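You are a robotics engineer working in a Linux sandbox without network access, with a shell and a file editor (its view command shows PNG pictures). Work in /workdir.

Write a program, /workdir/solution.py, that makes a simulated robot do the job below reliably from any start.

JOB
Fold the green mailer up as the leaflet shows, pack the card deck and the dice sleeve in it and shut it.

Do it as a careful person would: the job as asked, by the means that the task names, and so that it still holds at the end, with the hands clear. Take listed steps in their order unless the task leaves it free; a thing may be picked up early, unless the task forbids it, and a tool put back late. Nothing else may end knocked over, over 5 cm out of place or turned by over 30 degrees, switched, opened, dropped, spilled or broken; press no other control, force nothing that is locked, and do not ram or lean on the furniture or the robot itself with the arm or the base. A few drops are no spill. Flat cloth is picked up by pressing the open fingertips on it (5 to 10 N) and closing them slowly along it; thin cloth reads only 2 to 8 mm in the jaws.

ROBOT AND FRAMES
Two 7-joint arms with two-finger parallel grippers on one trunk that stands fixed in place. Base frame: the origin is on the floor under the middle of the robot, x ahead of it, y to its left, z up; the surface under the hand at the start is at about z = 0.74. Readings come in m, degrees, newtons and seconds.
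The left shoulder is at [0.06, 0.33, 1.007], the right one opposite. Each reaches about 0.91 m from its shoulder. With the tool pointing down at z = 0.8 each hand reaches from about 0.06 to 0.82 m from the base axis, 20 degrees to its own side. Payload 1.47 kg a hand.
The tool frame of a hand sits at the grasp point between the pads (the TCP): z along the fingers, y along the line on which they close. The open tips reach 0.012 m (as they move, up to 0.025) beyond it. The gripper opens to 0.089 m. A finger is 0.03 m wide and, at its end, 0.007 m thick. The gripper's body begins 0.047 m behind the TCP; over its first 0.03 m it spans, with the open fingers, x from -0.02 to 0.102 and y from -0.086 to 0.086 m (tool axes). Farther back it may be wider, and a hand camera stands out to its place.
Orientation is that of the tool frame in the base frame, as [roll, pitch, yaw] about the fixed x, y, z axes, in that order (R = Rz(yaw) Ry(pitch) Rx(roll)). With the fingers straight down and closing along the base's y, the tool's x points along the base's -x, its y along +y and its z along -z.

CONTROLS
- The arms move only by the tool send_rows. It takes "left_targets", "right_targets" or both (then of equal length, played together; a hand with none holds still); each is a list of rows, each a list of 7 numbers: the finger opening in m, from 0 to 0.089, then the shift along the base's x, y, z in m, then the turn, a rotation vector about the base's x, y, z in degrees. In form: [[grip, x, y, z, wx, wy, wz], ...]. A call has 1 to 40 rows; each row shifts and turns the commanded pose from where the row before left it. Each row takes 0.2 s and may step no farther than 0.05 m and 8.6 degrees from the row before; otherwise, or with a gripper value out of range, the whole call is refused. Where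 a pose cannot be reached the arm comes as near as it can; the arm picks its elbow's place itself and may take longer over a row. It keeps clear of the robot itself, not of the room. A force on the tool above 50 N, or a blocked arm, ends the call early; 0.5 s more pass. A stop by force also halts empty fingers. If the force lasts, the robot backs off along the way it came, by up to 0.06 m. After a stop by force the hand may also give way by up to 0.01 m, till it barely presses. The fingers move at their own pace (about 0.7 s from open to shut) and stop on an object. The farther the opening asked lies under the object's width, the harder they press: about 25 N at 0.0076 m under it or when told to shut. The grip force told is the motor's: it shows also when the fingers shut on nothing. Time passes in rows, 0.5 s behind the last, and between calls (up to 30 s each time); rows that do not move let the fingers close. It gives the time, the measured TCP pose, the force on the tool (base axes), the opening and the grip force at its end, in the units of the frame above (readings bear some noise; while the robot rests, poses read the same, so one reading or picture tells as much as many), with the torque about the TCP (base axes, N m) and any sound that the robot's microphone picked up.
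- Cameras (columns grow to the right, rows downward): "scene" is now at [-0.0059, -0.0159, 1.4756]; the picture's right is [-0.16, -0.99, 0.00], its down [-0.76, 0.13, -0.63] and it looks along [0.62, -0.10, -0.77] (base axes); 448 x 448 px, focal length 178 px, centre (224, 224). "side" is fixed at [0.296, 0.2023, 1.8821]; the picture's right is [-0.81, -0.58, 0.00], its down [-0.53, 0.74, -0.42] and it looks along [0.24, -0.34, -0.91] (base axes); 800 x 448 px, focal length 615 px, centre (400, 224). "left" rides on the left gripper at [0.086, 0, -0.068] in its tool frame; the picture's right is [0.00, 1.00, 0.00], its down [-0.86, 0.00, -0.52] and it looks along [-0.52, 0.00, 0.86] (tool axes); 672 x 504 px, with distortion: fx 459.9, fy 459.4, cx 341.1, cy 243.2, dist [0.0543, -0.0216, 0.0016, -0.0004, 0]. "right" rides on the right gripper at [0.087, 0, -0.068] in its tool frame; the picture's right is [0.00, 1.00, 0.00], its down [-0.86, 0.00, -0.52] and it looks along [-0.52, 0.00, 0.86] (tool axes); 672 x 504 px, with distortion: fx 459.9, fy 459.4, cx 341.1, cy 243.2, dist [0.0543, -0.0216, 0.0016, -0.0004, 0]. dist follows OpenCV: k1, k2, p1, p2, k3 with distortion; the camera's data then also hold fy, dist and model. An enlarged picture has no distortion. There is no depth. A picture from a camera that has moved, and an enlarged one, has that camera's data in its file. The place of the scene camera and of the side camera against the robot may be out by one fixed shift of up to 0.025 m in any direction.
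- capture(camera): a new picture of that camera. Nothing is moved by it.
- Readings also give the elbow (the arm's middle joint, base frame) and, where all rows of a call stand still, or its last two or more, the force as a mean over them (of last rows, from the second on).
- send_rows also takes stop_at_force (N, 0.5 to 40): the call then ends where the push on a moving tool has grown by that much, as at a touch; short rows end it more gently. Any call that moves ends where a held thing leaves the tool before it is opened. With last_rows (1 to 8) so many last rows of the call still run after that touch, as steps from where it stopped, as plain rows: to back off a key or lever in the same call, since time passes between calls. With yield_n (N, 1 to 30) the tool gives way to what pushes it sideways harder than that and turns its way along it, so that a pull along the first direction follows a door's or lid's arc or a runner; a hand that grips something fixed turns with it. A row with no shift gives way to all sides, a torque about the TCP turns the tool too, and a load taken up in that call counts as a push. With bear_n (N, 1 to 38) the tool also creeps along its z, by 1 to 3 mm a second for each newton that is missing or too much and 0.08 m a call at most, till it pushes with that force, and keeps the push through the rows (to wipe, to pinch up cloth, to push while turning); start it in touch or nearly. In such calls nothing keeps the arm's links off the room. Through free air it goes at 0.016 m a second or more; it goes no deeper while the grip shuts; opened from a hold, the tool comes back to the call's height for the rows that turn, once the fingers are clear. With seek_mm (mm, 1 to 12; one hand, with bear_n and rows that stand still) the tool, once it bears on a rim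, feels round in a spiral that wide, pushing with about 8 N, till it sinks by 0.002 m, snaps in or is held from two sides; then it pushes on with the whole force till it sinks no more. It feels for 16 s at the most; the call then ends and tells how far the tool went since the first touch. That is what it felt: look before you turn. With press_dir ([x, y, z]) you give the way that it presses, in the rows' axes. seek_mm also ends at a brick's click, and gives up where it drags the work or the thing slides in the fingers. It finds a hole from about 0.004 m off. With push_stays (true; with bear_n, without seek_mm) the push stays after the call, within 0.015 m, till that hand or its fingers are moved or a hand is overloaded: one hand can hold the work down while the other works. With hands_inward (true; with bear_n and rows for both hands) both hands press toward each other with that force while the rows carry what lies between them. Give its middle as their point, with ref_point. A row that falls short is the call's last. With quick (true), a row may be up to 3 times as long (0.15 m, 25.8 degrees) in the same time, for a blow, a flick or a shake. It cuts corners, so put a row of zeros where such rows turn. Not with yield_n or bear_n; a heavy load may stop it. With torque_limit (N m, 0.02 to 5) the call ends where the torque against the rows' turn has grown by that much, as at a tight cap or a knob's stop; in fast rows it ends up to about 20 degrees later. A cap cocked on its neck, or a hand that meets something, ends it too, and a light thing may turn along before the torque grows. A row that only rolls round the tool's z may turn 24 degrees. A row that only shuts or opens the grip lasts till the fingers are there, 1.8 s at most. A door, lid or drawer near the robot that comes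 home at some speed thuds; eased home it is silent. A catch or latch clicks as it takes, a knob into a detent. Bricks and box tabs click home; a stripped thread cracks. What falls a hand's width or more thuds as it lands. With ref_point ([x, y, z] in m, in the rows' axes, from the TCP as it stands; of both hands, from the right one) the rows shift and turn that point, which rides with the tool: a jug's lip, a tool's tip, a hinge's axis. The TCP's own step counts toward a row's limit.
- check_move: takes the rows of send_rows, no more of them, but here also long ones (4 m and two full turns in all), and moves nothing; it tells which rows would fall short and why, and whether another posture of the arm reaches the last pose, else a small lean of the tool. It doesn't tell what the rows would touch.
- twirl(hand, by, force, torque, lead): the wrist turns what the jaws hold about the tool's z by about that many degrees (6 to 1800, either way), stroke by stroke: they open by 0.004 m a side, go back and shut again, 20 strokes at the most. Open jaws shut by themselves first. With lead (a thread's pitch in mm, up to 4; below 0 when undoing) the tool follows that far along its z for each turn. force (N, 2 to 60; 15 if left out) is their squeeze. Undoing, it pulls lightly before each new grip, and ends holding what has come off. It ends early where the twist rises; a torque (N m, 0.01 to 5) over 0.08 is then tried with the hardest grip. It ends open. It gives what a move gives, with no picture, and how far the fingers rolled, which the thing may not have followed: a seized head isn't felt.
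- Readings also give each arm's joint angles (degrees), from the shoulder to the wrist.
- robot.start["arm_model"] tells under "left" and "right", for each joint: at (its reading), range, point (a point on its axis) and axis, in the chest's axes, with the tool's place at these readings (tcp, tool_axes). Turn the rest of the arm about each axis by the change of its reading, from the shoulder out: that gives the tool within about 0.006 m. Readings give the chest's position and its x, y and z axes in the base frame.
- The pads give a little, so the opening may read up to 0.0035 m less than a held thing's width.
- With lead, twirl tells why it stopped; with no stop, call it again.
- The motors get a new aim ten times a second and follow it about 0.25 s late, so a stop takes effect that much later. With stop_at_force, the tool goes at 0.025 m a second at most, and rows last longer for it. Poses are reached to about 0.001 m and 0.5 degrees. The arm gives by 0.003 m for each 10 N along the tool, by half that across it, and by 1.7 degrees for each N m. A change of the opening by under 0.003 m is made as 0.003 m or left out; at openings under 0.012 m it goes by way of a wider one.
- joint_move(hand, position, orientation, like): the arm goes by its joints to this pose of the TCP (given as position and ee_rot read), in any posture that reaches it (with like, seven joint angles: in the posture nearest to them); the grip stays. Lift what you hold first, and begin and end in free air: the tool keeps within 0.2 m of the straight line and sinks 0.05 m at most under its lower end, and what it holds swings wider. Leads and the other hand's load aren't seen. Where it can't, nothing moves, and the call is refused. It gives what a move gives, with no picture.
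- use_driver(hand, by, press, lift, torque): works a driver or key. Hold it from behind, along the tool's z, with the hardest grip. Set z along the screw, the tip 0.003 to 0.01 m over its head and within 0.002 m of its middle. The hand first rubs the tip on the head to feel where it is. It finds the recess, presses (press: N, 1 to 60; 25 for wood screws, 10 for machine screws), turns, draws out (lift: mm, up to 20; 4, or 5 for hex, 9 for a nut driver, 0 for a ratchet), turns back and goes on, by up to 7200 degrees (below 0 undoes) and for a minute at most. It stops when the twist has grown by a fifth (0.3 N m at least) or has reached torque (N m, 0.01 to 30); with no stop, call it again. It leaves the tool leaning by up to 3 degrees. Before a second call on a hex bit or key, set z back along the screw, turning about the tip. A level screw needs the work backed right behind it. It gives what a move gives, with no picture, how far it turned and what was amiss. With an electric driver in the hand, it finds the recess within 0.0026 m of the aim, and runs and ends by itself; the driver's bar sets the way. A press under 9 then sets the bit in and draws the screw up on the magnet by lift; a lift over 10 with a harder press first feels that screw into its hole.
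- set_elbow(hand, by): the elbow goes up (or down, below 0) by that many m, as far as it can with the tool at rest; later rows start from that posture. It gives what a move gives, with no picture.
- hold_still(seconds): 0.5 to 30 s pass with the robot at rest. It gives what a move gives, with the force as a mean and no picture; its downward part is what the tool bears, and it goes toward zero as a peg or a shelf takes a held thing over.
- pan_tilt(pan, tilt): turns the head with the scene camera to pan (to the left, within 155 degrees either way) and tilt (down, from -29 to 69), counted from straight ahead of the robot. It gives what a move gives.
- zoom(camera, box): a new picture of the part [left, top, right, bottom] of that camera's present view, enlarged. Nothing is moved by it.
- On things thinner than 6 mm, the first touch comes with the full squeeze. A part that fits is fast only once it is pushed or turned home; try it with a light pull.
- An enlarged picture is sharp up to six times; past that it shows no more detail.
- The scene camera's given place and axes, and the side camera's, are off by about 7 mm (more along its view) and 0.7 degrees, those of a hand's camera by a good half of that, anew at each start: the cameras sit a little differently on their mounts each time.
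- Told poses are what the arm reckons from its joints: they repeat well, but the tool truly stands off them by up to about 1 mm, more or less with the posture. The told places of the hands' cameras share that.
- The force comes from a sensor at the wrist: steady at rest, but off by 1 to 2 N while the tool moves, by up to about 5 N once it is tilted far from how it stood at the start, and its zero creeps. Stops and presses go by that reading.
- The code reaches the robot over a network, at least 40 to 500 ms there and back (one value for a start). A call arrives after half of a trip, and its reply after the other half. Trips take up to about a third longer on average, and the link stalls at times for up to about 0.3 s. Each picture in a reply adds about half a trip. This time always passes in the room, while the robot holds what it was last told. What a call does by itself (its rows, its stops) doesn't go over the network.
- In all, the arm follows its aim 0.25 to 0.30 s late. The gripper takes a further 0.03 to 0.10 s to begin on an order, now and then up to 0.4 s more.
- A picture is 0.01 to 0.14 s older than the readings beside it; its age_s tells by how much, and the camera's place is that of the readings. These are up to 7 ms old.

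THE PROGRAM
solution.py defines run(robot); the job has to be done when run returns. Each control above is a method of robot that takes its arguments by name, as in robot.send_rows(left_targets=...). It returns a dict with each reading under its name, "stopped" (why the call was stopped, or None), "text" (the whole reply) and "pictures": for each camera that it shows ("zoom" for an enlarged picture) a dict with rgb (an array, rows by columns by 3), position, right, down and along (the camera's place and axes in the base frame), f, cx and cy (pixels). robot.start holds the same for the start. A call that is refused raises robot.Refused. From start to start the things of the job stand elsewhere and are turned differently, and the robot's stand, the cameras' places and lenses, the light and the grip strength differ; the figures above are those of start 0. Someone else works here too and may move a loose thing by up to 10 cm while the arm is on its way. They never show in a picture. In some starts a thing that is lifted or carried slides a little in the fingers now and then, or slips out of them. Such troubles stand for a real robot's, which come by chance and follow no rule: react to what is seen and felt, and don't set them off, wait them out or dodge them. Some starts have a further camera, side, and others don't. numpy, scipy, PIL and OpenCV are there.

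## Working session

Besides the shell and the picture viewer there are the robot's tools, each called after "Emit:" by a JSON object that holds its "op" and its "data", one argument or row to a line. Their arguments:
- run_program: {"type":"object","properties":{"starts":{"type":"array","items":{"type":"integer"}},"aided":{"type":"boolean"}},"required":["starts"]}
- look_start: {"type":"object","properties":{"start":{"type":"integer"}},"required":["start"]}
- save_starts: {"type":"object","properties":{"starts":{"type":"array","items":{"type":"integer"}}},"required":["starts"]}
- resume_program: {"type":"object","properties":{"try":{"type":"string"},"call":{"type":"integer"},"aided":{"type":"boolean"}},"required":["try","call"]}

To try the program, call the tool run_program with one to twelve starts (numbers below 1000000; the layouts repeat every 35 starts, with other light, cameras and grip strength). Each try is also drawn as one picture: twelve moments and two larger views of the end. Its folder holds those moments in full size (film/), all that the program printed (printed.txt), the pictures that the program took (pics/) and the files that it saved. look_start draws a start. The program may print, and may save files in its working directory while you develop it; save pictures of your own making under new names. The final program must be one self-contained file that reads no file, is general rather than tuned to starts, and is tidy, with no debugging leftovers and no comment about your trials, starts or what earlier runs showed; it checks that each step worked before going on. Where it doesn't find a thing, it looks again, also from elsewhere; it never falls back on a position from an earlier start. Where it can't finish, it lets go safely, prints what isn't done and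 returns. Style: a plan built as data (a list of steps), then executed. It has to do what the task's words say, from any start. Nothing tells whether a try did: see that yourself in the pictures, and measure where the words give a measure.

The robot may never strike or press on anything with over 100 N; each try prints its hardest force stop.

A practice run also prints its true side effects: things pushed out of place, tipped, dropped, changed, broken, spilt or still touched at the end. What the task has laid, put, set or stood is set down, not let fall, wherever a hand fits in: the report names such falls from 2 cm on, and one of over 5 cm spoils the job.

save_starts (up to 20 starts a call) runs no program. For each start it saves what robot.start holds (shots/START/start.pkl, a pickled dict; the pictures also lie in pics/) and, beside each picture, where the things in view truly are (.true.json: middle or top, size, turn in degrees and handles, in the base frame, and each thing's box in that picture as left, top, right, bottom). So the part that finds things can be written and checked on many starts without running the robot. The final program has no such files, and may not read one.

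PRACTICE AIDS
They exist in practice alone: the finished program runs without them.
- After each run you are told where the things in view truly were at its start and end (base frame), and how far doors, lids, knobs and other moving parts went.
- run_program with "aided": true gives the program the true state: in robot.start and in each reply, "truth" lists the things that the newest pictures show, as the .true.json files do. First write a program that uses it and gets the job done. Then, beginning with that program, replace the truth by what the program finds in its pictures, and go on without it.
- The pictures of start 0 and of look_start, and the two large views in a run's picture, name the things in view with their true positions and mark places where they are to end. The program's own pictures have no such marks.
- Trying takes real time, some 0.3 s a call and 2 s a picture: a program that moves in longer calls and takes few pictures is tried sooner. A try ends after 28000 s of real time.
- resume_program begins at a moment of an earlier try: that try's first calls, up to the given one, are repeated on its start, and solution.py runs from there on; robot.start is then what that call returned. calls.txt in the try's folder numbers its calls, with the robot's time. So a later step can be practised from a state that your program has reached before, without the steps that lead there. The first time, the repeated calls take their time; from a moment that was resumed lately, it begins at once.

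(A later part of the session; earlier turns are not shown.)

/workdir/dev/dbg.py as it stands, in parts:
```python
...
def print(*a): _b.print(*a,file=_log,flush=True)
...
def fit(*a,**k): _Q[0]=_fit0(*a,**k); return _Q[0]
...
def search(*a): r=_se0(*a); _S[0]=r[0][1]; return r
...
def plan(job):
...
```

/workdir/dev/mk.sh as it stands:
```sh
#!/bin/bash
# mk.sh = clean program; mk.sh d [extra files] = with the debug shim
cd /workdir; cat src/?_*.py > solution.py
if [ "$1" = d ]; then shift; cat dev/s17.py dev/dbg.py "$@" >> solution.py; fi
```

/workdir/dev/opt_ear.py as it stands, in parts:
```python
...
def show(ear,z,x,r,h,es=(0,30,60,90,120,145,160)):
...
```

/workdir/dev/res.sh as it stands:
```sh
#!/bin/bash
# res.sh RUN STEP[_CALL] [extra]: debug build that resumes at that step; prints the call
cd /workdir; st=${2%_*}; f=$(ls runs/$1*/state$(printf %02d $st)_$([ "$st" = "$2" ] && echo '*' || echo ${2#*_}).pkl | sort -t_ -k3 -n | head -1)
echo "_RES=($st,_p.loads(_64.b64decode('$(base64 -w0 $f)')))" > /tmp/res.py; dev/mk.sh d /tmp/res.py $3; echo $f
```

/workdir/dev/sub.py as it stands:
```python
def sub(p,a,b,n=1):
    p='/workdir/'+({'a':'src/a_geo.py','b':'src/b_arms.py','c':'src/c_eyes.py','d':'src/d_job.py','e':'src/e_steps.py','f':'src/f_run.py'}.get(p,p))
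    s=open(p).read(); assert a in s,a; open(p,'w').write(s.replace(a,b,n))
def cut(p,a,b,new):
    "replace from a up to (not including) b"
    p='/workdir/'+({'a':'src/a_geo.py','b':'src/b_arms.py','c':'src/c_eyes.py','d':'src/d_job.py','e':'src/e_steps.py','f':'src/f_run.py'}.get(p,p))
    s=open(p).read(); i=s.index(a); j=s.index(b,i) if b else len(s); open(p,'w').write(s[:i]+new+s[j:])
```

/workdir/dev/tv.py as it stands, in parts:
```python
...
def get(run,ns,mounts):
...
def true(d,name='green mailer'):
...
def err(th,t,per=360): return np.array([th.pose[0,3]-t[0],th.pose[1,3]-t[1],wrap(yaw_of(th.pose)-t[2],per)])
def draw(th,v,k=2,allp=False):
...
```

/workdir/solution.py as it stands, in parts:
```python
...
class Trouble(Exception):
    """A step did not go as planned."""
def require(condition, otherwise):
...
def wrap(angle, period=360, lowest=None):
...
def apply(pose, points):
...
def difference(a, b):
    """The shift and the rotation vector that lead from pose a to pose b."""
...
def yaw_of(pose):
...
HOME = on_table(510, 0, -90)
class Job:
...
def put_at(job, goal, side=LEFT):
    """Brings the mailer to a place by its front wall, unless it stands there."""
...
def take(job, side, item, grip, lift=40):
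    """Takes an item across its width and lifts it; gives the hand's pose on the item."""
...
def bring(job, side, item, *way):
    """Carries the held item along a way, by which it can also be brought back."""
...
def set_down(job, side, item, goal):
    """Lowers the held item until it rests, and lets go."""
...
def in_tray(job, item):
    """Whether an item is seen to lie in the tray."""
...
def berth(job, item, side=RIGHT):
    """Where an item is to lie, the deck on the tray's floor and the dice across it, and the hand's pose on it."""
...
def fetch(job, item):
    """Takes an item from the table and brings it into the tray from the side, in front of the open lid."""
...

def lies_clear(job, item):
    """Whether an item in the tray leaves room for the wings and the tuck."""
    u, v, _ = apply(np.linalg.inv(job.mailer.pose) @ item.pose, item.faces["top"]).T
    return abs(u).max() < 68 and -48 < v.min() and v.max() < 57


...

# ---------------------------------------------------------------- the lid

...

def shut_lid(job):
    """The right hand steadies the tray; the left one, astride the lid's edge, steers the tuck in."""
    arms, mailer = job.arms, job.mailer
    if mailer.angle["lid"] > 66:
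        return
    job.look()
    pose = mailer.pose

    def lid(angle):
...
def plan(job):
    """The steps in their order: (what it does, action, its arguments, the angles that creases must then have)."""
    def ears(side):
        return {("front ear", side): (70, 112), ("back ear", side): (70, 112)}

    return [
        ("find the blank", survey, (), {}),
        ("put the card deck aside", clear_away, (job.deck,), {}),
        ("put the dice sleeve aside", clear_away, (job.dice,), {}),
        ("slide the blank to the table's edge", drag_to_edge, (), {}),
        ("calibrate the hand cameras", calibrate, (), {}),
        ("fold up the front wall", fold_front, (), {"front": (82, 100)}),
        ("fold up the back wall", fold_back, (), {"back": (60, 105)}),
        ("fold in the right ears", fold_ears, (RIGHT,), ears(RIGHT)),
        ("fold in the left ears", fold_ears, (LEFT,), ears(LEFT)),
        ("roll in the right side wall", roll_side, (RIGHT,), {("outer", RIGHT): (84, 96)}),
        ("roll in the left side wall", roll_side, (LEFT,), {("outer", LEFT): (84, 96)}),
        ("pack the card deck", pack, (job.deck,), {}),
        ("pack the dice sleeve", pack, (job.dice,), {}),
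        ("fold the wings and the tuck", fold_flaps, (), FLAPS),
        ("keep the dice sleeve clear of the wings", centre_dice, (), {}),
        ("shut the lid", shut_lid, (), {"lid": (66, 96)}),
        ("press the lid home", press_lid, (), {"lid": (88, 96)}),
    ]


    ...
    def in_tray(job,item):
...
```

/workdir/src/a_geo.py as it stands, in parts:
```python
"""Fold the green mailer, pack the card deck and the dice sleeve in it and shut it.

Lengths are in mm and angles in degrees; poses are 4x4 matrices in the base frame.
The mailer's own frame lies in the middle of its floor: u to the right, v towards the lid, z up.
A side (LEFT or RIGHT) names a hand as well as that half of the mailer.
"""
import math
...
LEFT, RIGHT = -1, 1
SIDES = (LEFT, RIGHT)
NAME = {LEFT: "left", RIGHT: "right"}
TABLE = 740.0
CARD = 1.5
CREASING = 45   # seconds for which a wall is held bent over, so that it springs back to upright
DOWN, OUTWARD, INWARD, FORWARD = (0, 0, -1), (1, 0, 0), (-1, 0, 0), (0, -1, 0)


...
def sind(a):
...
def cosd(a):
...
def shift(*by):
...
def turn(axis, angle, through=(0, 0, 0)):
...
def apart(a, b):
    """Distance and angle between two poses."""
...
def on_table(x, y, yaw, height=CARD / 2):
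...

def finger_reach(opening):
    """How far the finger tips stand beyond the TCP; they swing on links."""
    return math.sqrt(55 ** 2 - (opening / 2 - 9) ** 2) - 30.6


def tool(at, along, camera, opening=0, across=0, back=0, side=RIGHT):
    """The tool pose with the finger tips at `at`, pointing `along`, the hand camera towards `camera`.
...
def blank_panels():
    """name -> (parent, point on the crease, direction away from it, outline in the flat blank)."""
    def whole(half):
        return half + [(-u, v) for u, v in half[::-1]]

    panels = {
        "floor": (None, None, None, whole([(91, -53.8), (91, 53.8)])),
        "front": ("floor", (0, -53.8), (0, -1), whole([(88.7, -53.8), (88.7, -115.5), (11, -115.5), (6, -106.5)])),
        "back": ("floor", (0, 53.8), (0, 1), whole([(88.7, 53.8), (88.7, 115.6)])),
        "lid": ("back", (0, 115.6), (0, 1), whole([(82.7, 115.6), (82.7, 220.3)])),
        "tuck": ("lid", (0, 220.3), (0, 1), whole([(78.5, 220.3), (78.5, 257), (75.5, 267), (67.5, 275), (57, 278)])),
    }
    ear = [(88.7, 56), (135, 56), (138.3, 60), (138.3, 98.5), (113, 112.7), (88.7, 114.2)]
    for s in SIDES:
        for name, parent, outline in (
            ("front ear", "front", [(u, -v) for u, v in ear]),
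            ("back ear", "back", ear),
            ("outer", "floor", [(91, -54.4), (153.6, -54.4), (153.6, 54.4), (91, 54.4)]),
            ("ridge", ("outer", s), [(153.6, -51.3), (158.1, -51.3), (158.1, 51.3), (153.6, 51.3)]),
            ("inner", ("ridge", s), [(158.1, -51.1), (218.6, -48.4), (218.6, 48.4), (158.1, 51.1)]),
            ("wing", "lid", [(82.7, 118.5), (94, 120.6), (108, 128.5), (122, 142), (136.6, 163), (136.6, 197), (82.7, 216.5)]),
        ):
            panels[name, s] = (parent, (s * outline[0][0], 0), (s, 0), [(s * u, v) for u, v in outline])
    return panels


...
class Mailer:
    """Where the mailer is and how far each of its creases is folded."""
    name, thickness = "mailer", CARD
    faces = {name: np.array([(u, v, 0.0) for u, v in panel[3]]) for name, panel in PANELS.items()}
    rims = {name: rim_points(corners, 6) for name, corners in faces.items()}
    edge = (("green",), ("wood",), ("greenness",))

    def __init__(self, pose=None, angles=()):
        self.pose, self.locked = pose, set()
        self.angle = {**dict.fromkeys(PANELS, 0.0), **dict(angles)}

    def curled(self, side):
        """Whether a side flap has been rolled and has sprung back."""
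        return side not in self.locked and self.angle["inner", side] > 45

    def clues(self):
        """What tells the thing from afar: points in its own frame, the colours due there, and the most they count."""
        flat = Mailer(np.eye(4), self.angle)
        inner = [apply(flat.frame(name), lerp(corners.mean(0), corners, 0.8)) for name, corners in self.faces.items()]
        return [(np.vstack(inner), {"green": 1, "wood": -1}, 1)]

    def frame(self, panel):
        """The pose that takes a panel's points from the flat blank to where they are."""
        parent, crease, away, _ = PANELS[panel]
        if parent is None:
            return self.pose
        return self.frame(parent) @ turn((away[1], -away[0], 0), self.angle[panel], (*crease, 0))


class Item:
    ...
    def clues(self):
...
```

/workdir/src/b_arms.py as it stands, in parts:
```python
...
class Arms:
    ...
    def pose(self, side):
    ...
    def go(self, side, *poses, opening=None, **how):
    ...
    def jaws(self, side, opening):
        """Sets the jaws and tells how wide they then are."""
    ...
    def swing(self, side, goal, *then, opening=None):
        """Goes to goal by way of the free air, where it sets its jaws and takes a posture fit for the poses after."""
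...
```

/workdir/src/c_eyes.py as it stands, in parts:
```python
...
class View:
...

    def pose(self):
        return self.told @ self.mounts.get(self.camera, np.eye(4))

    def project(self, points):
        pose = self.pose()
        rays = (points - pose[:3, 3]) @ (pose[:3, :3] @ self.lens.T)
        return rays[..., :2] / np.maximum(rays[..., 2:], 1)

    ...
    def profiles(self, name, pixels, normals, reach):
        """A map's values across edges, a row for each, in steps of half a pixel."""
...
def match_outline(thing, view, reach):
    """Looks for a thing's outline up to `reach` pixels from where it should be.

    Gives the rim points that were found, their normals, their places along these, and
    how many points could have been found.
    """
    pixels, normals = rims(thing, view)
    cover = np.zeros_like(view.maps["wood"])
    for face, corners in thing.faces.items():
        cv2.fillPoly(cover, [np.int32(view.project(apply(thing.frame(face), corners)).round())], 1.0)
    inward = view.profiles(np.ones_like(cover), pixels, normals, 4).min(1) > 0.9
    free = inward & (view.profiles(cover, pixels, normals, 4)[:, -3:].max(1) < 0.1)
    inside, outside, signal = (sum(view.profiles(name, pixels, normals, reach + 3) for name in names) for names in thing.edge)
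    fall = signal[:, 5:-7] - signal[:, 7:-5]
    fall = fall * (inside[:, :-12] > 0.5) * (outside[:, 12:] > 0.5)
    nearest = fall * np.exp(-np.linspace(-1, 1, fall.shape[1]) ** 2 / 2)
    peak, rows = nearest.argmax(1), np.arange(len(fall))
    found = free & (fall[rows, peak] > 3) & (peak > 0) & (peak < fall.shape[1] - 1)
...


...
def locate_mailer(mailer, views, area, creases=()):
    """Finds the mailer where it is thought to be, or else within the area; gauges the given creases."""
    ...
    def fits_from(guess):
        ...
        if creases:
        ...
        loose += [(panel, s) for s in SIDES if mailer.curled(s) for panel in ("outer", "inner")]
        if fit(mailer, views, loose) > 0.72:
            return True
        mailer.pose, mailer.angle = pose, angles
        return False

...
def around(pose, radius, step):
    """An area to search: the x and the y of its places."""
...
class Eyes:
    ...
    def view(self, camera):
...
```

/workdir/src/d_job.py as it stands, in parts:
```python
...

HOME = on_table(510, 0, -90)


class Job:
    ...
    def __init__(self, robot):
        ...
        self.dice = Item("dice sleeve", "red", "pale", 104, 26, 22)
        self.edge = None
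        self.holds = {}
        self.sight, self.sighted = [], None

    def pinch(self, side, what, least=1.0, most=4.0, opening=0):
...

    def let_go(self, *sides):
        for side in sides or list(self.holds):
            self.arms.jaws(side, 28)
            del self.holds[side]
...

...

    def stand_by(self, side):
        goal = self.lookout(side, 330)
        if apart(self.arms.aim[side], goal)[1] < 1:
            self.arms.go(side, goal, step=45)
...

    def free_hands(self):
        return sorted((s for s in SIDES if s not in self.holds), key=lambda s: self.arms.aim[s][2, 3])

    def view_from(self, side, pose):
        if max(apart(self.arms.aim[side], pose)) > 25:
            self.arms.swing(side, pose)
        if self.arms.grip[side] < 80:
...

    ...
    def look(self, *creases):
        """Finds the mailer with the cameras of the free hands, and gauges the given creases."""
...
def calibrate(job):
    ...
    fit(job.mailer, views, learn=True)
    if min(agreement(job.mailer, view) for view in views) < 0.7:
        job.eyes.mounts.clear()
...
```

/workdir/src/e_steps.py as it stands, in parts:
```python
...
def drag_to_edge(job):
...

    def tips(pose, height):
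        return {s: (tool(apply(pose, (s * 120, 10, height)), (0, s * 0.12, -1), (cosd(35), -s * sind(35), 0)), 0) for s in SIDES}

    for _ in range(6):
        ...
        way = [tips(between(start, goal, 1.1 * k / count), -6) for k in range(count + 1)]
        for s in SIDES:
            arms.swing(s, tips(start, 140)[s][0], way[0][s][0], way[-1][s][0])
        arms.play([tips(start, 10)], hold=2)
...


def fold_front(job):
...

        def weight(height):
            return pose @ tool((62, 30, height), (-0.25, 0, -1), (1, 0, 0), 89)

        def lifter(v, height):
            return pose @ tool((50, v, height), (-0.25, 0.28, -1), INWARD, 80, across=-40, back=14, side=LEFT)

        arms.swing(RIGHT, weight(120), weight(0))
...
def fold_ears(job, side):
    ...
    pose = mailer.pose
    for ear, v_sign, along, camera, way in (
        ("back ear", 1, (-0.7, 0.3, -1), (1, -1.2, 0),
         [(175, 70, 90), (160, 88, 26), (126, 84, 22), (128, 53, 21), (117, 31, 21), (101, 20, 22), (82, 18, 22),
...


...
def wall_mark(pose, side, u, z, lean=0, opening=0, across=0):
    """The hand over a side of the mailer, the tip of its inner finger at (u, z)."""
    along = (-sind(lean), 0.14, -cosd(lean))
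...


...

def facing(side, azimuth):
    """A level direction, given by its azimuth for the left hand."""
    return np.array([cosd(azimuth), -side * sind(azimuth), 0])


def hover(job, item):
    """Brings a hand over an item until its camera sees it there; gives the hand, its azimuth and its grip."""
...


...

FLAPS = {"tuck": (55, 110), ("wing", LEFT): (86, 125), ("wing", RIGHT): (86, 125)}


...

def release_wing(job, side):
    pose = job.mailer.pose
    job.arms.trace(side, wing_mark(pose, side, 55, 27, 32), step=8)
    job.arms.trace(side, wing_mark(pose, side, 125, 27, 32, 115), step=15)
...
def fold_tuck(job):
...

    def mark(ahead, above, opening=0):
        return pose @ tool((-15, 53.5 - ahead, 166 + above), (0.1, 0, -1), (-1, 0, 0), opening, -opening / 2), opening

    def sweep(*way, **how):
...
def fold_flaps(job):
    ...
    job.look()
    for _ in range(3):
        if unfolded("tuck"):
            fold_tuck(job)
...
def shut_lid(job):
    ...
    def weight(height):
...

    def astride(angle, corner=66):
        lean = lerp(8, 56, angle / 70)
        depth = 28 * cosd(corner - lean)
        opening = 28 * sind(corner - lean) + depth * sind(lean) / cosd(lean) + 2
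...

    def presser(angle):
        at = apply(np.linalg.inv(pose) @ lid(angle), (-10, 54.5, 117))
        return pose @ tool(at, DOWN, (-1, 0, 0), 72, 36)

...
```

```bash
cd /workdir
cat > dev/x_dice.py <<'E'
_cd0=centre_dice
def _displace(job,du,yaw):
    arms=job.arms; job.look()
    def mark(at,height,lean,ahead=0): return job.mailer.pose@at@tool((0,-ahead,height),(0,sind(lean),-cosd(lean)),(1,0,0),35)
    def way(at): return [mark(at,76,24,50),mark(at,76,24),mark(at,52,21),mark(at,32,15)]
    a=way(shift(-du/2,-13,0)); b=way(shift(du/2,-12,0)@turn((0,0,1),yaw))[::-1]
    job.stand_by(RIGHT); arms.swing(LEFT,*a,*b,opening=35); arms.go(LEFT,*a[1:],step=5,hold=1,touch=10); arms.jaws(LEFT,20)
    arms.go(LEFT,a[-1]@shift(0,0,-6),b[0]@shift(0,0,-6),b[0],step=5); arms.jaws(LEFT,35); arms.go(LEFT,*b[1:],step=8)
def centre_dice(job):
    for du,yaw in((32,-7),(-32,10)):
        print('DISPLACE',du); _displace(job,du,yaw); _cd0(job)
E
dev/res.sh 053_start16 14 dev/x_dice.py
```

```text
runs/053_start16/state14_535.pkl
```

Emit:
{"op": "resume_program", "data": {
  "try": "053_start16",
  "call": 535,
  "aided": true
}}

```text
start 16: the program ran to its end; ended at 1351 s after 97 calls; force stops 0; side effects: none; picture: runs/055_start16/film.png
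truly, at the start (base frame, m): green mailer middle [0.539, -0.043, 0.741], turned -111.0 degrees; card deck middle [0.637, 0.353, 0.749], turned 168.0 degrees; green mailer inside top [0.543, -0.045, 0.742], turned -111.0 degrees; dice sleeve middle [0.576, -0.44, 0.751], turned 151.0 degrees; green mailer left inner wall middle [0.608, 0.132, 0.741], turned to 0.0 degrees (shut 90.0, open 0.0); green mailer left wall top middle [0.596, 0.101, 0.741], turned to 0.0 degrees (shut 90.0, open 0.0); green mailer right inner wall middle [0.47, -0.219, 0.741], turned to 0.0 degrees (shut 90.0, open 0.0); green mailer right back ear middle [0.575, -0.178, 0.741], turned to 0.0 degrees (shut 90.0, open 0.0); green mailer right wall top middle [0.482, -0.188, 0.741], turned to 0.0 degrees (shut 90.0, open 0.0); green mailer left outer wall middle [0.584, 0.07, 0.741], turned to -0.0 degrees (shut 90.0, open 0.0); green mailer right lid wing middle [0.657, -0.204, 0.741], turned to 0.0 degrees (shut 90.0, open 0.0); green mailer right outer wall middle [0.494, -0.157, 0.741], turned to -0.0 degrees (shut 90.0, open 0.0); green mailer left front ear middle [0.503, 0.091, 0.741], turned to -0.0 degrees (shut 90.0, open 0.0); green mailer left back ear middle [0.657, 0.03, 0.741], turned to 0.0 degrees (shut 90.0, open 0.0); green mailer right front ear middle [0.421, -0.117, 0.741], turned to -0.0 degrees (shut 90.0, open 0.0); green mailer back wall middle [0.618, -0.074, 0.741], turned to -0.0 degrees (shut 90.0, open 0.0)
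truly, at the end (base frame, m): green mailer middle [0.51, 0.002, 0.741], turned -92.0 degrees; card deck middle [0.512, 0.003, 0.751], turned 88.0 degrees; green mailer inside top [0.514, 0.002, 0.742], turned -92.0 degrees; dice sleeve middle [0.497, 0.005, 0.772], turned -92.0 degrees; green mailer right wall top middle [0.507, -0.086, 0.803], turned to 90.2 degrees (shut 90.0, open 0.0); green mailer left wall top middle [0.512, 0.091, 0.803], turned to 82.1 degrees (shut 90.0, open 0.0); green mailer right outer wall middle [0.507, -0.089, 0.772], turned to 89.6 degrees (shut 90.0, open 0.0); green mailer left outer wall middle [0.512, 0.093, 0.772], turned to 89.6 degrees (shut 90.0, open 0.0); green mailer right inner wall middle [0.507, -0.084, 0.773], turned to 89.8 degrees (shut 90.0, open 0.0); green mailer left inner wall middle [0.512, 0.088, 0.773], turned to 97.1 degrees (shut 90.0, open 0.0); green mailer left lid wing middle [0.512, 0.081, 0.778], turned to 99.1 degrees (shut 90.0, open 0.0); green mailer right lid wing middle [0.507, -0.075, 0.778], turned to 103.2 degrees (shut 90.0, open 0.0); green mailer lid middle [0.509, 0.002, 0.801], turned to 91.0 degrees (shut 90.0, open 0.0); green mailer back wall middle [0.562, 0.001, 0.772], turned to 91.2 degrees (shut 90.0, open 0.0); green mailer front wall middle [0.456, 0.004, 0.772], turned to 89.1 degrees (shut 90.0, open 0.0); green mailer tuck flap middle [0.458, 0.004, 0.771], turned to 88.6 degrees (shut 90.0, open 0.0)
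truly, parts that move: green mailer left inner wall turns from 90 (shut) to 0 (open) degrees: 0 at the start, 0 to 97.6 on the way, 97.1 at the end; green mailer left wall top turns from 90 (shut) to 0 (open) degrees: 0 at the start, 0 to 82.1 on the way, 82.1 at the end; green mailer right inner wall turns from 90 (shut) to 0 (open) degrees: 0 at the start, 0 to 89.9 on the way, 89.8 at the end; green mailer right back ear turns from 90 (shut) to 0 (open) degrees: 0 at the start, 0 to 0 on the way, 0 at the end; green mailer right wall top turns from 90 (shut) to 0 (open) degrees: 0 at the start, 0 to 90.2 on the way, 90.2 at the end; green mailer left outer wall turns from 90 (shut) to 0 (open) degrees: -0 at the start, -0 to 89.6 on the way, 89.6 at the end; green mailer right lid wing turns from 90 (shut) to 0 (open) degrees: 0 at the start, 0 to 103.6 on the way, 103.2 at the end; green mailer right outer wall turns from 90 (shut) to 0 (open) degrees: -0 at the start, -0 to 90.4 on the way, 89.6 at the end
```

```bash
cd /workdir && dev/last.sh 055 '.' 100 | sed -E 's/ (rL=82|iL=97|wL=99|wR=10[34])//g' | cut -c1-170 | grep -v shut_lid:
```

```text
== 055_start16
STEP 14 centre_dice call=535
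DISPLACE 32
 look centre_dice:1624 v2 q=0.98 err=0.4,0.3,-0.6 fr=90/90 ba=89/90
swing:390<_displace<centre_dice:1624 #541 |l e=1,0,0 F=1,0,0 g=34.4 dbox=-0,-0,0,1 INcard=-0,2,10,0,0 INdice=-1,-13,31,-1,0 iL=98 tu=72
_displace<centre_dice:1624 #542 |l e=1,0,0 F=1,0,0 g=34.4 dbox=-0,-0,0,1 iL=98
_displace<centre_dice:1624 #543 |l e=1,0,1 F=1,0,0 g=28.0 dbox=-0,-0,0,1 iL=98
_displace<centre_dice:1624 #544 |l e=0,1,1 F=2,1,2 g=27.6 dbox=-0,-0,0,1 INdice=30,-14,31,-8,0 iL=98
_displace<centre_dice:1624 #545 |l e=0,1,0 F=1,0,0 g=34.8 dbox=-1,-0,0,1 INdice=31,-15,31,-8,5 iL=98
_displace<centre_dice:1624 #546 |l e=-1,1,0 F=1,0,0 g=34.8 dbox=-1,-0,0,1 tu=72 iL=98
 look centre_dice:1624 v4 q=0.98 err=0.1,0.4,-0.8 fr=90/90 ba=89/90
 item dice in_tray:1178 v4 True s=2.84 q=0.89 err=0.6,1.9,0.2
swing:390<centre_dice<centre_dice:1624 #556 |l e=-1,-1,0 F=1,0,1 g=34.4 dbox=-0,-0,0,1 tu=72 iL=98
centre_dice<centre_dice:1624 #557 |l e=-1,0,0 F=1,0,1 g=34.4 dbox=-1,-0,0,-0 iL=98
centre_dice<centre_dice:1624 #558 |l e=-1,0,0 F=0,0,0 g=28.4 dbox=-1,-0,0,-0 iL=98
centre_dice<centre_dice:1624 #559 |l e=-1,0,0 F=0,0,0 g=28.4 dbox=-1,-0,0,-0 INdice=2,-16,44,1,4 iL=98
centre_dice<centre_dice:1624 #560 |l e=0,-1,2 F=0,1,3 g=28.4 dbox=-1,-0,0,-0 INdice=2,-12,33,1,3 iL=98
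centre_dice<centre_dice:1624 #561 |l e=-1,0,0 F=1,0,2 g=34.8 dbox=-1,-0,0,-0 INdice=1,-12,31,1,0 iL=98
centre_dice<centre_dice:1624 #562 |l e=0,-1,0 F=1,0,0 g=34.8 dbox=-1,-0,0,-0 iL=98 tu=72
 look centre_dice:1624 v6 q=0.98 err=0.2,0.5,0.1 fr=90/89 ba=89/90
 item dice in_tray:1178 v6 True s=2.79 q=1.00 err=-0.3,-0.4,-0.2
DISPLACE -32
swing:390<_displace<centre_dice:1624 #572 |l e=0,0,0 F=0,0,0 g=34.8 dbox=-0,-1,0,-0 tu=72 iL=98
_displace<centre_dice:1624 #573 |l e=0,-1,0 F=1,0,1 g=34.4 dbox=-0,-1,0,-0
_displace<centre_dice:1624 #574 |l e=0,0,0 F=0,0,0 g=27.6 dbox=-2,-1,0,-0
_displace<centre_dice:1624 #575 |l e=0,0,0 F=0,1,0 g=27.6 dbox=-2,-1,0,-0 INdice=-31,-14,31,10,0
_displace<centre_dice:1624 #576 |l e=0,0,0 F=0,1,0 g=34.8 dbox=-2,-1,0,-0 INdice=-31,-14,31,10,4
_displace<centre_dice:1624 #577 |l e=-1,-1,-1 F=1,0,0 g=34.8 dbox=-2,-1,0,-0 tu=72
 look centre_dice:1624 v8 q=0.98 err=0.6,0.3,-0.1 fr=90/89 ba=89/90
 item dice in_tray:1178 v8 True s=2.81 q=0.93 err=1.3,-1.7,-0.1
swing:390<centre_dice<centre_dice:1624 #587 |l e=0,0,-1 F=0,0,0 g=34.8 dbox=-1,-0,0,0 tu=72
centre_dice<centre_dice:1624 #588 |l e=0,0,0 F=0,0,0 g=34.8 dbox=-1,-0,0,0
centre_dice<centre_dice:1624 #589 |l e=0,0,0 F=0,0,0 g=28.4 dbox=-1,-0,0,0
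centre_dice<centre_dice:1624 #590 |l e=0,0,0 F=1,0,-1 g=28.4 dbox=-1,-0,0,0 INdice=-2,-16,45,0,4
centre_dice<centre_dice:1624 #591 |l e=1,0,1 F=0,1,2 g=28.4 dbox=-1,-0,0,0 INdice=-3,-12,33,0,3
centre_dice<centre_dice:1624 #592 |l e=1,0,0 F=1,0,0 g=35.2 dbox=-1,-0,0,0 INdice=-2,-12,31,0,0
centre_dice<centre_dice:1624 #593 |l e=1,0,0 F=0,0,0 g=35.2 dbox=-1,-0,0,0 tu=70
 look centre_dice:1624 v10 q=0.98 err=0.8,0.4,-0.0 fr=90/89 ba=89/90
 item dice in_tray:1178 v10 True s=2.77 q=0.98 err=0.3,0.1,-0.4
STEP 15 shut_lid call=599
 look v13 q=0.97 err=-0.1,0.7,-0.0 fr=90/89 ba=91/91 li=93/91
STEP 16 press_lid call=628
 look v15 q=0.96 err=-0.1,0.7,0.0 fr=90/89 ba=91/91 li=91/91
The mailer is folded, packed and shut.
```

```bash
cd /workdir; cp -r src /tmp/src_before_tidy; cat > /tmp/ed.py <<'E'
from sub import *
cut('e','def lies_clear(job, item):','# ---------------------------------------------------------------- the lid','''def regrip(job, item):
    """Lifts an item that lies askew in the open tray just a little and sets it down in its berth."""
    place, goal = berth(job, item)
    twist = turn((0, 0, 1), wrap(yaw_of(item.pose) - yaw_of(place), 180), place[:3, 3])
    grip = shift(*difference(place, item.pose)[0]) @ twist @ goal
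    job.arms.swing(LEFT, shift(0, 0, 110) @ grip, grip, goal, opening=item.width + 14)
    take(job, LEFT, item, grip, lift=14)
    bring(job, LEFT, item, shift(0, 0, 14) @ goal)
    set_down(job, LEFT, item, goal)


def reach_under_tuck(job, item):
    """Leans in between the front wall and the folded tuck, and brings the top item back to the middle."""
    arms, tray = job.arms, job.mailer.pose

    def way_to(spot):
        return [tray @ spot @ tool((0, -ahead, height), (0, sind(lean), -cosd(lean)), (1, 0, 0), 35)
                for ahead, height, lean in ((50, 76, 24), (0, 76, 24), (0, 52, 21), (0, 32, 15))]

    place = np.linalg.inv(tray) @ item.pose
    (u, v), skew = place[:2, 3], wrap(yaw_of(place), 180)
    way_in = way_to(shift(u / 2, v - u / 2 * sind(skew) + 1, 0) @ turn((0, 0, 1), skew))
    way_out = way_to(shift(-u / 2, -12, 0))[::-1]
    arms.swing(LEFT, *way_in, *way_out, opening=35)
    arms.go(LEFT, *way_in[1:], step=5, hold=1, touch=10)
    arms.jaws(LEFT, item.width - 6)
    arms.go(LEFT, way_in[-1] @ shift(0, 0, -14), way_out[0] @ shift(0, 0, -14), step=5)
    arms.go(LEFT, way_out[0], step=5, hold=1, touch=7)
    arms.jaws(LEFT, 35)
    arms.go(LEFT, *way_out[1:], step=8)


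def settle(job, item, move):
    """Sees that an item lies in the tray, and moves it until it leaves room for the wings and the tuck."""
    for _ in range(4):
        require(in_tray(job, item), f"the {item.name} does not lie in the tray")
        u, v, _ = apply(np.linalg.inv(job.mailer.pose) @ item.pose, item.faces["top"]).T
        if abs(u).max() < 68 and -48 < v.min() and v.max() < 57:
            return
        job.stand_by(RIGHT)
        move(job, item)
    raise Trouble(f"the {item.name} does not stay in its place")


def pack(job, item):
    """Lays an item in its berth in the tray."""
    put_at(job, HOME)
    if not in_tray(job, item):
        fetch(job, item)
    settle(job, item, regrip)


''')
cut('e','def centre_dice(job):','def shut_lid(job):','')
sub('f','centre_dice, (), {})','settle, (job.dice, reach_under_tuck), {})')
E
dev/py /tmp/ed.py; dev/mk.sh; awk 'length>120{print FILENAME":"FNR": "length}' src/*.py; python3 -m pyflakes solution.py 2>&1 | head; python3 - <<'E'
import ast,re
s=open('/workdir/solution.py').read(); t=ast.parse(s)
for n in ast.walk(t):
    if isinstance(n,(ast.FunctionDef,ast.ClassDef)):
        if len(re.findall(r'\b'+n.name+r'\b',s))<2: print('unused',n.name)
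print([n.name for c in [t]+[c for c in t.body if isinstance(c,ast.ClassDef)] for n in c.body if isinstance(n,ast.FunctionDef) and not ast.get_docstring(n) and n.end_lineno-n.lineno>2])
print(len(s.splitlines()),len(s))
E
```

```text
src/a_geo.py:139: 127
src/c_eyes.py:73: 126
src/e_steps.py:94: 129
python3.13: No module named pyflakes
unused run
['pose_of', 'release_wing', 'run', '__init__', 'clues', '__init__', '__init__', '__init__', 'project', '__init__', 'let_go', 'stand_by', 'view_from']
1468 66473
```

```bash
cd /workdir && python3 - <<'E'
import glob,re,collections
Q=collections.defaultdict(list); A=collections.defaultdict(list); I=collections.defaultdict(list); F=collections.defaultdict(list); ANG=collections.defaultdict(list)
for f in glob.glob('runs/05[23]*/log.txt'):
    step=0
    for l in open(f):
        if m:=re.match(r'STEP (\d+)',l): step=int(m[1])
        if m:=re.search(r'look .*q=([\d.]+)',l):
            Q[step].append(float(m[1]))
            if re.match(r'\s+look\s+v',l):
                for k,a,b in re.findall(r'(\w+)=(-?\d+)/(-?\d+)',l): ANG[step,k].append((int(a),int(b)))
        if m:=re.search(r'agree (\S+) v\d+ ([\d.]+)',l): A[step].append(float(m[2]))
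        if m:=re.search(r'item (\w+) (\w+)\S* v\d+ (True|False) s=([\d.]+) q=([\d.]+)',l): I[m[1],m[2],m[3]].append(round(float(m[4])+float(m[5]),2))
        for m in re.finditer(r'F=(-?\d+),(-?\d+),(-?\d+)',l): F[step].append(round(sum(int(x)**2 for x in m.groups())**.5))
print('q',{k:min(v) for k,v in sorted(Q.items())})
print('agree',{k:sorted(v)[:4] for k,v in sorted(A.items())})
print('items',{k:(len(v),min(v),max(v)) for k,v in I.items()})
print('force',{k:max(v) for k,v in sorted(F.items())})
for (s,k),v in sorted(ANG.items()):
    if (s,k) in((5,'fr'),(6,'ba'),(7,'feR'),(7,'beR'),(8,'feL'),(8,'beL'),(9,'oR'),(10,'oL')): print(s,k,'gauged',min(a for a,b in v),max(a for a,b in v),'true',min(b for a,b in v),max(b for a,b in v))
E
grep -h "margin\|!!J" runs/053*/log.txt | sed -E 's/t=[0-9.]+//' | cut -c1-110 | sort | uniq -c | sort -rn | head -12; grep -h -A0 "look roll_side" runs/05[23]*/log.txt | grep -o "ba=[0-9]*/[0-9]*" | sort | uniq -c | head -5
```

```text
q {0: 0.99, 1: 0.99, 3: 0.98, 5: 0.97, 6: 0.9, 7: 0.94, 8: 0.94, 9: 0.77, 10: 0.8, 11: 0.92, 12: 0.9, 13: 0.85, 14: 0.95, 15: 0.96}
agree {9: [0.75, 0.76, 0.76, 0.77], 10: [0.74, 0.76, 0.77, 0.77], 13: [0.4, 0.45]}
items {('card', 'find', 'True'): (17, 2.59, 2.88), ('card', 'hover', 'True'): (54, 3.33, 4.28), ('dice', 'find', 'True'): (18, 2.39, 2.93), ('dice', 'hover', 'True'): (53, 3.07, 4.23), ('card', 'in_tray', 'False'): (16, 0.56, 0.58), ('card', 'in_tray', 'True'): (15, 3.98, 4.18), ('dice', 'in_tray', 'False'): (24, 0.7, 1.12), ('dice', 'in_tray', 'True'): (133, 3.1, 3.89), ('dice', 'hover', 'False'): (1, 1.0, 1.0), ('card', 'hover', 'False'): (1, 2.28, 2.28)}
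force {1: 3, 2: 8, 3: 25, 5: 22, 6: 5, 7: 9, 8: 3, 9: 40, 10: 39, 11: 5, 12: 4, 13: 37, 14: 17, 15: 33}
5 fr gauged 87 87 true 87 87
6 ba gauged 76 79 true 75 78
7 beR gauged 84 88 true 83 86
7 feR gauged 90 94 true 90 94
8 beL gauged 82 88 true 83 85
8 feL gauged 90 92 true 91 93
9 oR gauged 90 90 true 90 90
10 oL gauged 90 93 true 90 90
      1 ba=64/64
      3 ba=65/64
      1 ba=66/64
      8 ba=66/65
      1 ba=66/66
```

```bash
cd /workdir && grep -H "look" runs/05[23]*/log.txt | grep -E "q=0\.(7|8[0-5])" | cut -c6-150 | sed 's/.log.txt: *look//' | head -30
```

```text
052_start0 roll_side:987 v44 q=0.77 err=0.7,-0.9,-0.9 fr=84/87 ba=91/90 
052_start13 roll_side:987 v41 q=0.80 err=-0.7,-0.1,0.3 fr=85/88 ba=91/90 
052_start15 roll_side:987 v45 q=0.80 err=0.1,0.0,-0.1 fr=86/87 ba=91/90 
052_start15  v47 q=0.83 err=-0.7,0.0,0.1 fr=87/87 ba=90/90 oR=90/90 
052_start4 roll_side:987 v50 q=0.85 err=1.1,-0.3,0.1 fr=89/88 ba=91/90 
053_start11 roll_side:1042 v45 q=0.85 err=0.6,-0.1,-0.5 fr=88/88 ba=66/65 
053_start11 roll_side:1044 v47 q=0.79 err=1.1,0.2,-0.9 fr=86/87 ba=91/90 
053_start11  v49 q=0.83 err=1.3,0.1,-0.8 fr=87/87 ba=91/90 oR=90/90 
053_start11 fold_flaps:1308 v70 q=0.85 err=1.7,0.6,0.9 fr=88/90 ba=89/90 
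053_start17 roll_side:1044 v47 q=0.83 err=0.0,-1.0,0.1 fr=90/87 ba=91/90 
053_start17 roll_side:1044 v54 q=0.80 err=-0.1,-0.4,0.0 fr=90/88 ba=91/90 
053_start4 roll_side:1044 v43 q=0.83 err=0.6,-0.2,-0.1 fr=90/87 ba=91/90 
053_start4  v45 q=0.85 err=0.6,0.5,0.1 fr=88/87 ba=91/90 oR=90/90 
```

```bash
cd /workdir && cat > /tmp/t4.py <<'E'
from tv import *
ims=[]
for run,ns in (('052_start0',[44]),('053_start11',[47])):
    D,V=get(run,ns,{}); V[0].mounts.update(D[0]['mounts'])
    m=Mailer(D[0]['pose'],D[0]['angle']); locate_mailer(m,V,around(m.pose,130,10))
    print(run,round(fit(m,V,['front','back','lid']),2),{k:(round(m.angle[k]),round(v)) for k,v in D[0]['known'].items() if abs(m.angle[k]-v)>2})
    for loose in (['front','back','lid','tuck'],['front','back','lid',('outer',-1),('outer',1)],['front','back','lid','tuck',('outer',-1),('outer',1)]):
        m2=Mailer(m.pose,m.angle); print('  ',loose,round(fit(m2,V,loose),2),err(m2,true(D[0])),[round(m2.angle[k],1) for k in loose])
    ims.append(draw(m,V[0],1,True))
cv2.imwrite('/tmp/s.png',np.hstack(ims)[...,::-1])
E
dev/py /tmp/t4.py
```

```text
052_start0 0.81 {'front': (83, 87)}
   ['front', 'back', 'lid', 'tuck'] 0.81 [ 0.63 -0.93 -0.85] [np.float64(83.5), np.float64(90.5), np.float64(-1.2), np.float64(-0.9)]
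   ['front', 'back', 'lid', ('outer', -1), ('outer', 1)] 0.81 [ 0.53 -1.   -0.88] [np.float64(83.7), np.float64(90.6), np.float64(-1.5), np.float64(1.6), np.float64(0.8)]
   ['front', 'back', 'lid', 'tuck', ('outer', -1), ('outer', 1)] 0.81 [ 0.56 -1.05 -0.87] [np.float64(83.7), np.float64(90.3), np.float64(-0.9), np.float64(-0.9), np.float64(1.6), np.float64(0.7)]
053_start11 0.76 {'front': (85, 87)}
   ['front', 'back', 'lid', 'tuck'] 0.79 [ 1.04  0.15 -0.9 ] [np.float64(83.6), np.float64(90.6), np.float64(-1.1), np.float64(-0.6)]
   ['front', 'back', 'lid', ('outer', -1), ('outer', 1)] 0.79 [ 0.97  0.15 -0.92] [np.float64(84.9), np.float64(90.7), np.float64(-1.5), np.float64(1.1), np.float64(0.5)]
   ['front', 'back', 'lid', 'tuck', ('outer', -1), ('outer', 1)] 0.78 [ 0.97  0.09 -0.91] [np.float64(84.9), np.float64(90.5), np.float64(-1.0), np.float64(-0.6), np.float64(1.2), np.float64(0.5)]
```

View /tmp/s.png

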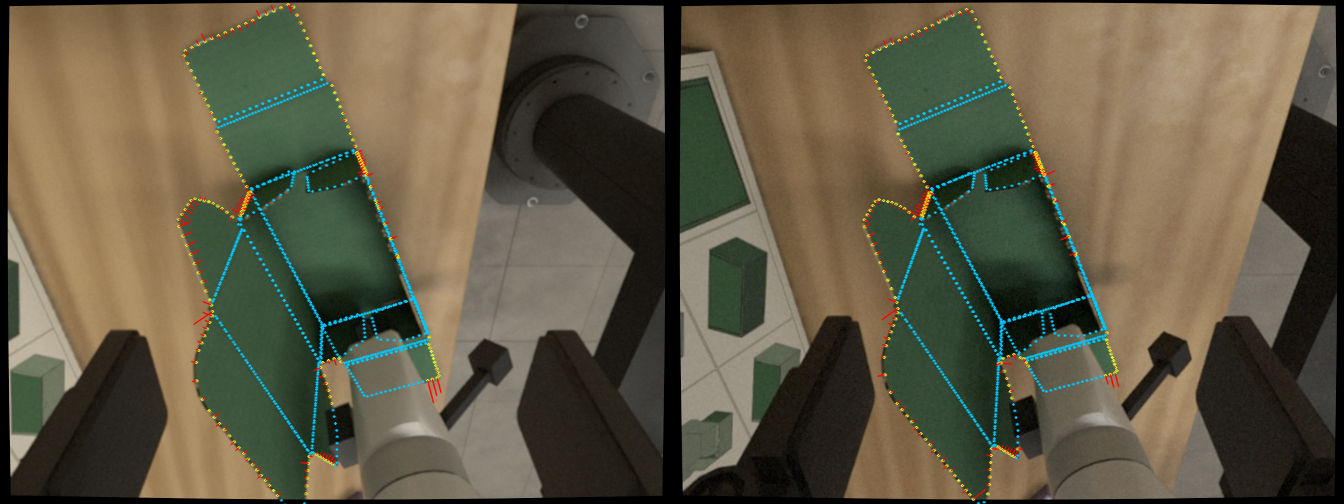

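```bash
cd /workdir && cat > /tmp/t5.py <<'E'
from tv import *
rng=np.random.default_rng(0)
for run,ns in (('052_start0',[44]),('053_start11',[47]),('053_start17',[54]),('053_start11',[70]),('053_start16',[70,71]),('053_start1',[70,71]),('042_start3',[2,3]),('042_start3',[33]),('042_start3',[37,38])):
    D,V=get(run,ns,{}); V[0].mounts.update(D[0]['mounts']); bad=[]; good=[]
    for k in range(24):
        m=Mailer(shift(*rng.normal(0,22,2),0)@D[0]['pose']@turn((0,0,1),rng.normal(0,8)),D[0]['angle'])
        q=fit(m,V,[c for c in('front','back') if m.angle[c]>20]+['lid']*(m.angle['back']>20 and m.angle['lid']<50)); e=err(m,true(D[0]))
        (bad if np.hypot(*e[:2])>4 or abs(e[2])>2.5 else good).append((round(q,2),round(np.hypot(*e[:2]))))
    print(run,ns,len(good),'good min',min(good,default=0),'bad',[(float(a),b) for a,b in sorted(bad)[-3:]])
E
dev/py /tmp/t5.py 2>&1 | sed 's/np.float64//g'
```

```text
Traceback (most recent call last):
  File "/tmp/t5.py", line 7, in <module>
    q=fit(m,V,[c for c in('front','back') if m.angle[c]>20]+['lid']*(m.angle['back']>20 and m.angle['lid']<50)); e=err(m,true(D[0]))
                                                            ~~~~~~~^^~~~~~~~~~~~~~~~~~~~~~~~~~~~~~~~~~~~~~~~~~
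TypeError: can't multiply sequence by non-int of type 'numpy.bool'
```

```bash
cd /workdir && sed -i "s/\['lid'\]\*(/['lid']*int(/" /tmp/t5.py && dev/py /tmp/t5.py 2>&1 | sed 's/np.float64//g'
```

```text
052_start0 [44] 15 good min ((0.48), 1) bad [(0.32, 35), (0.38, 10), (0.75, 7)]
053_start11 [47] 16 good min ((0.78), 1) bad [(0.13, 18), (0.13, 31), (0.43, 11)]
053_start17 [54] 18 good min ((0.8), 0) bad [(0.19, 20), (0.34, 51), (0.36, 23)]
053_start11 [70] 13 good min ((0.85), 2) bad [(0.45, 9), (0.47, 10), (0.77, 6)]
053_start16 [70, 71] 18 good min ((0.5), 2) bad [(0.6, 18), (0.64, 5), (0.69, 18)]
053_start1 [70, 71] 20 good min ((0.49), 0) bad [(0.14, 16), (0.18, 24), (0.26, 21)]
042_start3 [2, 3] 13 good min ((0.51), 3) bad [(0.21, 7), (0.61, 19), (0.97, 6)]
042_start3 [33] 21 good min ((0.72), 2) bad [(0.14, 2), (0.14, 3), (0.14, 3)]
042_start3 [37, 38] 19 good min ((0.21), 3) bad [(0.17, 46), (0.18, 30), (0.38, 17)]
```

```bash
cd /workdir && python3 - <<'E'
s=open('/tmp/t5.py').read()
s=s.replace("        q=fit(m,V,","        for _ in range(3):\n          b=m.pose; q=fit(m,V,").replace("; e=err(m,true(D[0]))\n","; e=err(m,true(D[0]))\n          if max(apart(b,m.pose))<3: break\n")
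open('/tmp/t5.py','w').write(s)
E
dev/py /tmp/t5.py 2>&1 | sed 's/np.float64//g'
```

```text
052_start0 [44] 20 good min ((0.54), 1) bad [(0.09, 42), (0.11, 32), (0.2, 95)]
053_start11 [47] 18 good min ((0.55), 1) bad [(0.1, 39), (0.13, 20), (0.15, 33)]
053_start17 [54] 22 good min ((0.8), 0) bad [(0.08, 55), (0.19, 75)]
053_start11 [70] 16 good min ((0.83), 0) bad [(0.59, 23), (0.78, 6), (0.78, 6)]
053_start16 [70, 71] 23 good min ((0.97), 0) bad [(0.16, 44)]
053_start1 [70, 71] 24 good min ((0.46), 0) bad []
042_start3 [2, 3] 19 good min ((0.99), 1) bad [(0.09, 47), (0.13, 25), (0.29, 11)]
042_start3 [33] 23 good min ((0.99), 2) bad [(0.13, 3)]
042_start3 [37, 38] 23 good min ((0.66), 1) bad [(0.17, 65)]
```

```bash
cd /workdir && cat > /tmp/ed.py <<'E'
from sub import *
sub('c','''        if fit(mailer, views, loose) > 0.72:
            return True
        mailer.pose, mailer.angle = pose, angles
''','''        for _ in range(3):
            before, quality = mailer.pose, fit(mailer, views, loose)
            if max(apart(before, mailer.pose)) < 3:
                break
        if quality > 0.68:
            return True
        mailer.pose, mailer.angle = pose, angles
''')
sub('c','''    inside, outside, signal = (sum(view.profiles(name, pixels, normals, reach + 3) for name in names) for names in thing.edge)
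''','''    inside, outside, signal = (sum(view.profiles(name, pixels, normals, reach + 3) for name in names)
                               for names in thing.edge)
''')
sub('c','''    def pose(self):
        return self.told @''','''    def pose(self):
        """Where the camera truly stood, as far as its mount is known."""
        return self.told @''')
sub('c','''    def project(self, points):
''','''    def project(self, points):
        """The pixels at which points of the base frame show."""
''')
sub('a','''"""Fold the green mailer, pack the card deck and the dice sleeve in it and shut it.

''','''"""Fold the green mailer, pack the card deck and the dice sleeve in it and shut it.

The card springs back by about half, so each crease is bent well past its goal. The hand cameras
follow the work by laying a hinged model of the blank on its outline. The steps are listed in plan().

''')
sub('a','''A side (LEFT or RIGHT) names''','''A crease's angle is 0 when it lies flat and 90 in the finished box.
A side (LEFT or RIGHT) names''')
sub('a','''TABLE = 740.0
CARD = 1.5
''','''TABLE = 740.0   # height of the table's top
CARD = 1.5      # thickness of the card
''')
sub('a','''DOWN, OUTWARD, INWARD, FORWARD = (0, 0, -1), (1, 0, 0), (-1, 0, 0), (0, -1, 0)
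''','''DOWN, OUTWARD, INWARD, FORWARD = (0, 0, -1), (1, 0, 0), (-1, 0, 0), (0, -1, 0)   # for the mailer's right half
''')
sub('a','''    for s in SIDES:
        for name, parent, outline in (''','''    wing = [(82.7, 118.5), (94, 120.6), (108, 128.5), (122, 142), (136.6, 163), (136.6, 197), (82.7, 216.5)]
    for s in SIDES:
        for name, parent, outline in (''')
sub('a','''("wing", "lid", [(82.7, 118.5), (94, 120.6), (108, 128.5), (122, 142), (136.6, 163), (136.6, 197), (82.7, 216.5)]),''','''("wing", "lid", wing),''')
sub('a','''    edge = (("green",), ("wood",), ("greenness",))
''','''    edge = (("green",), ("wood",), ("greenness",))   # colours inside and outside the outline, and what falls across it
''')
sub('a','''    def clues(self):
        top =''','''    def clues(self):
        """As for the mailer: its colours on its top, and table or card all round it."""
        top =''')
sub('d','''HOME = on_table(510, 0, -90)
''','''HOME = on_table(510, 0, -90)   # where both hands reach the mailer well for packing and shutting
''')
sub('d','''        self.edge = None
        self.holds = {}
        self.sight, self.sighted = [], None
''','''        self.edge = None                      # x of the table's front edge
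        self.holds = {}                       # side -> the panel or the item in that hand
        self.sight, self.sighted = [], None   # the latest views, and the last move before them
''')
sub('d','''    def let_go(self, *sides):
''','''    def let_go(self, *sides):
        """Opens and withdraws the given hands, or all that hold the card."""
''')
sub('d','''    def stand_by(self, side):
''','''    def stand_by(self, side):
        """Parks a hand high up on its own side."""
''')
sub('d','''    def free_hands(self):
''','''    def free_hands(self):
        """The hands that hold nothing, the lower one first."""
''')
sub('d','''    def view_from(self, side, pose):
''','''    def view_from(self, side, pose):
        """A view from about that pose, with the fingers opened out of the picture."""
''')
sub('d','for view in views) < 0.7:','for view in views) < 0.6:')
sub('e','''        return {s: (tool(apply(pose, (s * 120, 10, height)), (0, s * 0.12, -1), (cosd(35), -s * sind(35), 0)), 0) for s in SIDES}
''','''        return {s: (tool(apply(pose, (s * 120, 10, height)), (0, s * 0.12, -1), facing(s, 35)), 0) for s in SIDES}
''')
cut('e','def facing(side, azimuth):','def hover(job, item):','')
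sub('a','''def finger_reach(opening):''','''def facing(side, azimuth):
    """A level direction, given by its azimuth for the left hand."""
    return np.array([cosd(azimuth), -side * sind(azimuth), 0])


def finger_reach(opening):''')
sub('e','''    for ear, v_sign, along, camera, way in (
''','''    # Each way is a list of the finger tip's (u, distance from the middle along v, z).
    for ear, v_sign, along, camera, way in (
''')
sub('e','''    """The hand over a side of the mailer, the tip of its inner finger at (u, z)."""''','''    """The hand over a side of the mailer, leaning outward, the tip of its inner finger at (u, z)."""''')
sub('e','''def release_wing(job, side):
''','''def release_wing(job, side):
    """Lets a squeezed wing rise and draws the hand out sideways."""
''')
sub('e','''FLAPS = {"tuck": (55, 110), ("wing", LEFT): (86, 125), ("wing", RIGHT): (86, 125)}
''','''# The angles at which the lid's flaps pass into the tray.
FLAPS = {"tuck": (55, 110), ("wing", LEFT): (86, 125), ("wing", RIGHT): (86, 125)}
''')
sub('e','''    def mark(ahead, above, opening=0):
''','''    def mark(ahead, above, opening=0):
        """The tip of the front finger, counted from the tuck's crease."""
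''')
sub('e','''    def astride(angle, corner=66):
''','''    def astride(angle, corner=66):
        """One finger behind the lid and one on the tuck, which they keep bent in to `corner` degrees."""
''')
sub('e','''    def presser(angle):
''','''    def presser(angle):
        """The rear finger on the middle of the lid, the front one clear of the tuck."""
''')
sub('e','''        return pose @ tool(at, DOWN, (-1, 0, 0), 72, 36)''','''        return pose @ tool(at, DOWN, (-1, 0, 0), 72, 36)''')
sub('e','''    def weight(height):
        camera =''','''    def weight(height):
        """Both finger tips on the right wall's ridge."""
        camera =''')
sub('e','''        def lifter(v, height):
''','''        def lifter(v, height):
            """The pad of the front finger of the open jaws, under the wall."""
''')
E
dev/py /tmp/ed.py; dev/mk.sh; awk 'length>120{print FILENAME":"FNR": "length}' src/*.py; dev/py dev/replay.py; dev/mk.sh d; python3 dev/dry.py 330 500,0,-90 520,300,20 520,-300,20;  python3 dev/dry.py 420 590,-50,-120 640,330,80 735,-438,120;  python3 dev/dry.py 262 420,40,-55 430,200,150 400,-350,60
```

```text
[2, 3] True True [-1.17 -0.69  0.37] [] 7
[33] True True [-0.32  1.77 -0.03] [(80, 79.6)] 1
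[34, 35] True True [ 0.45  0.45 -0.11] [(77, 75.8)] 5
[37, 38] True True [0.61 0.81 0.22] [(94, 91.3), (84, 83.8)] 5
[40] True True [0.3  0.14 0.5 ] [(90, 90.1), (88, 84.2)] 3
[45, 46] True True [0.8  0.59 0.05] [(90, 89.6)] 5
[60, 61] True True [0.6  0.39 0.35] [(82, 83.2), (102, 103.6), (98, 98.9)] 5
[63, 64] True True [-0.04  0.47 -0.05] [(90, 91.1)] 4
[65, 66] True True [ 0.59  0.13 -0.05] [(83, 83.8)] 3
```

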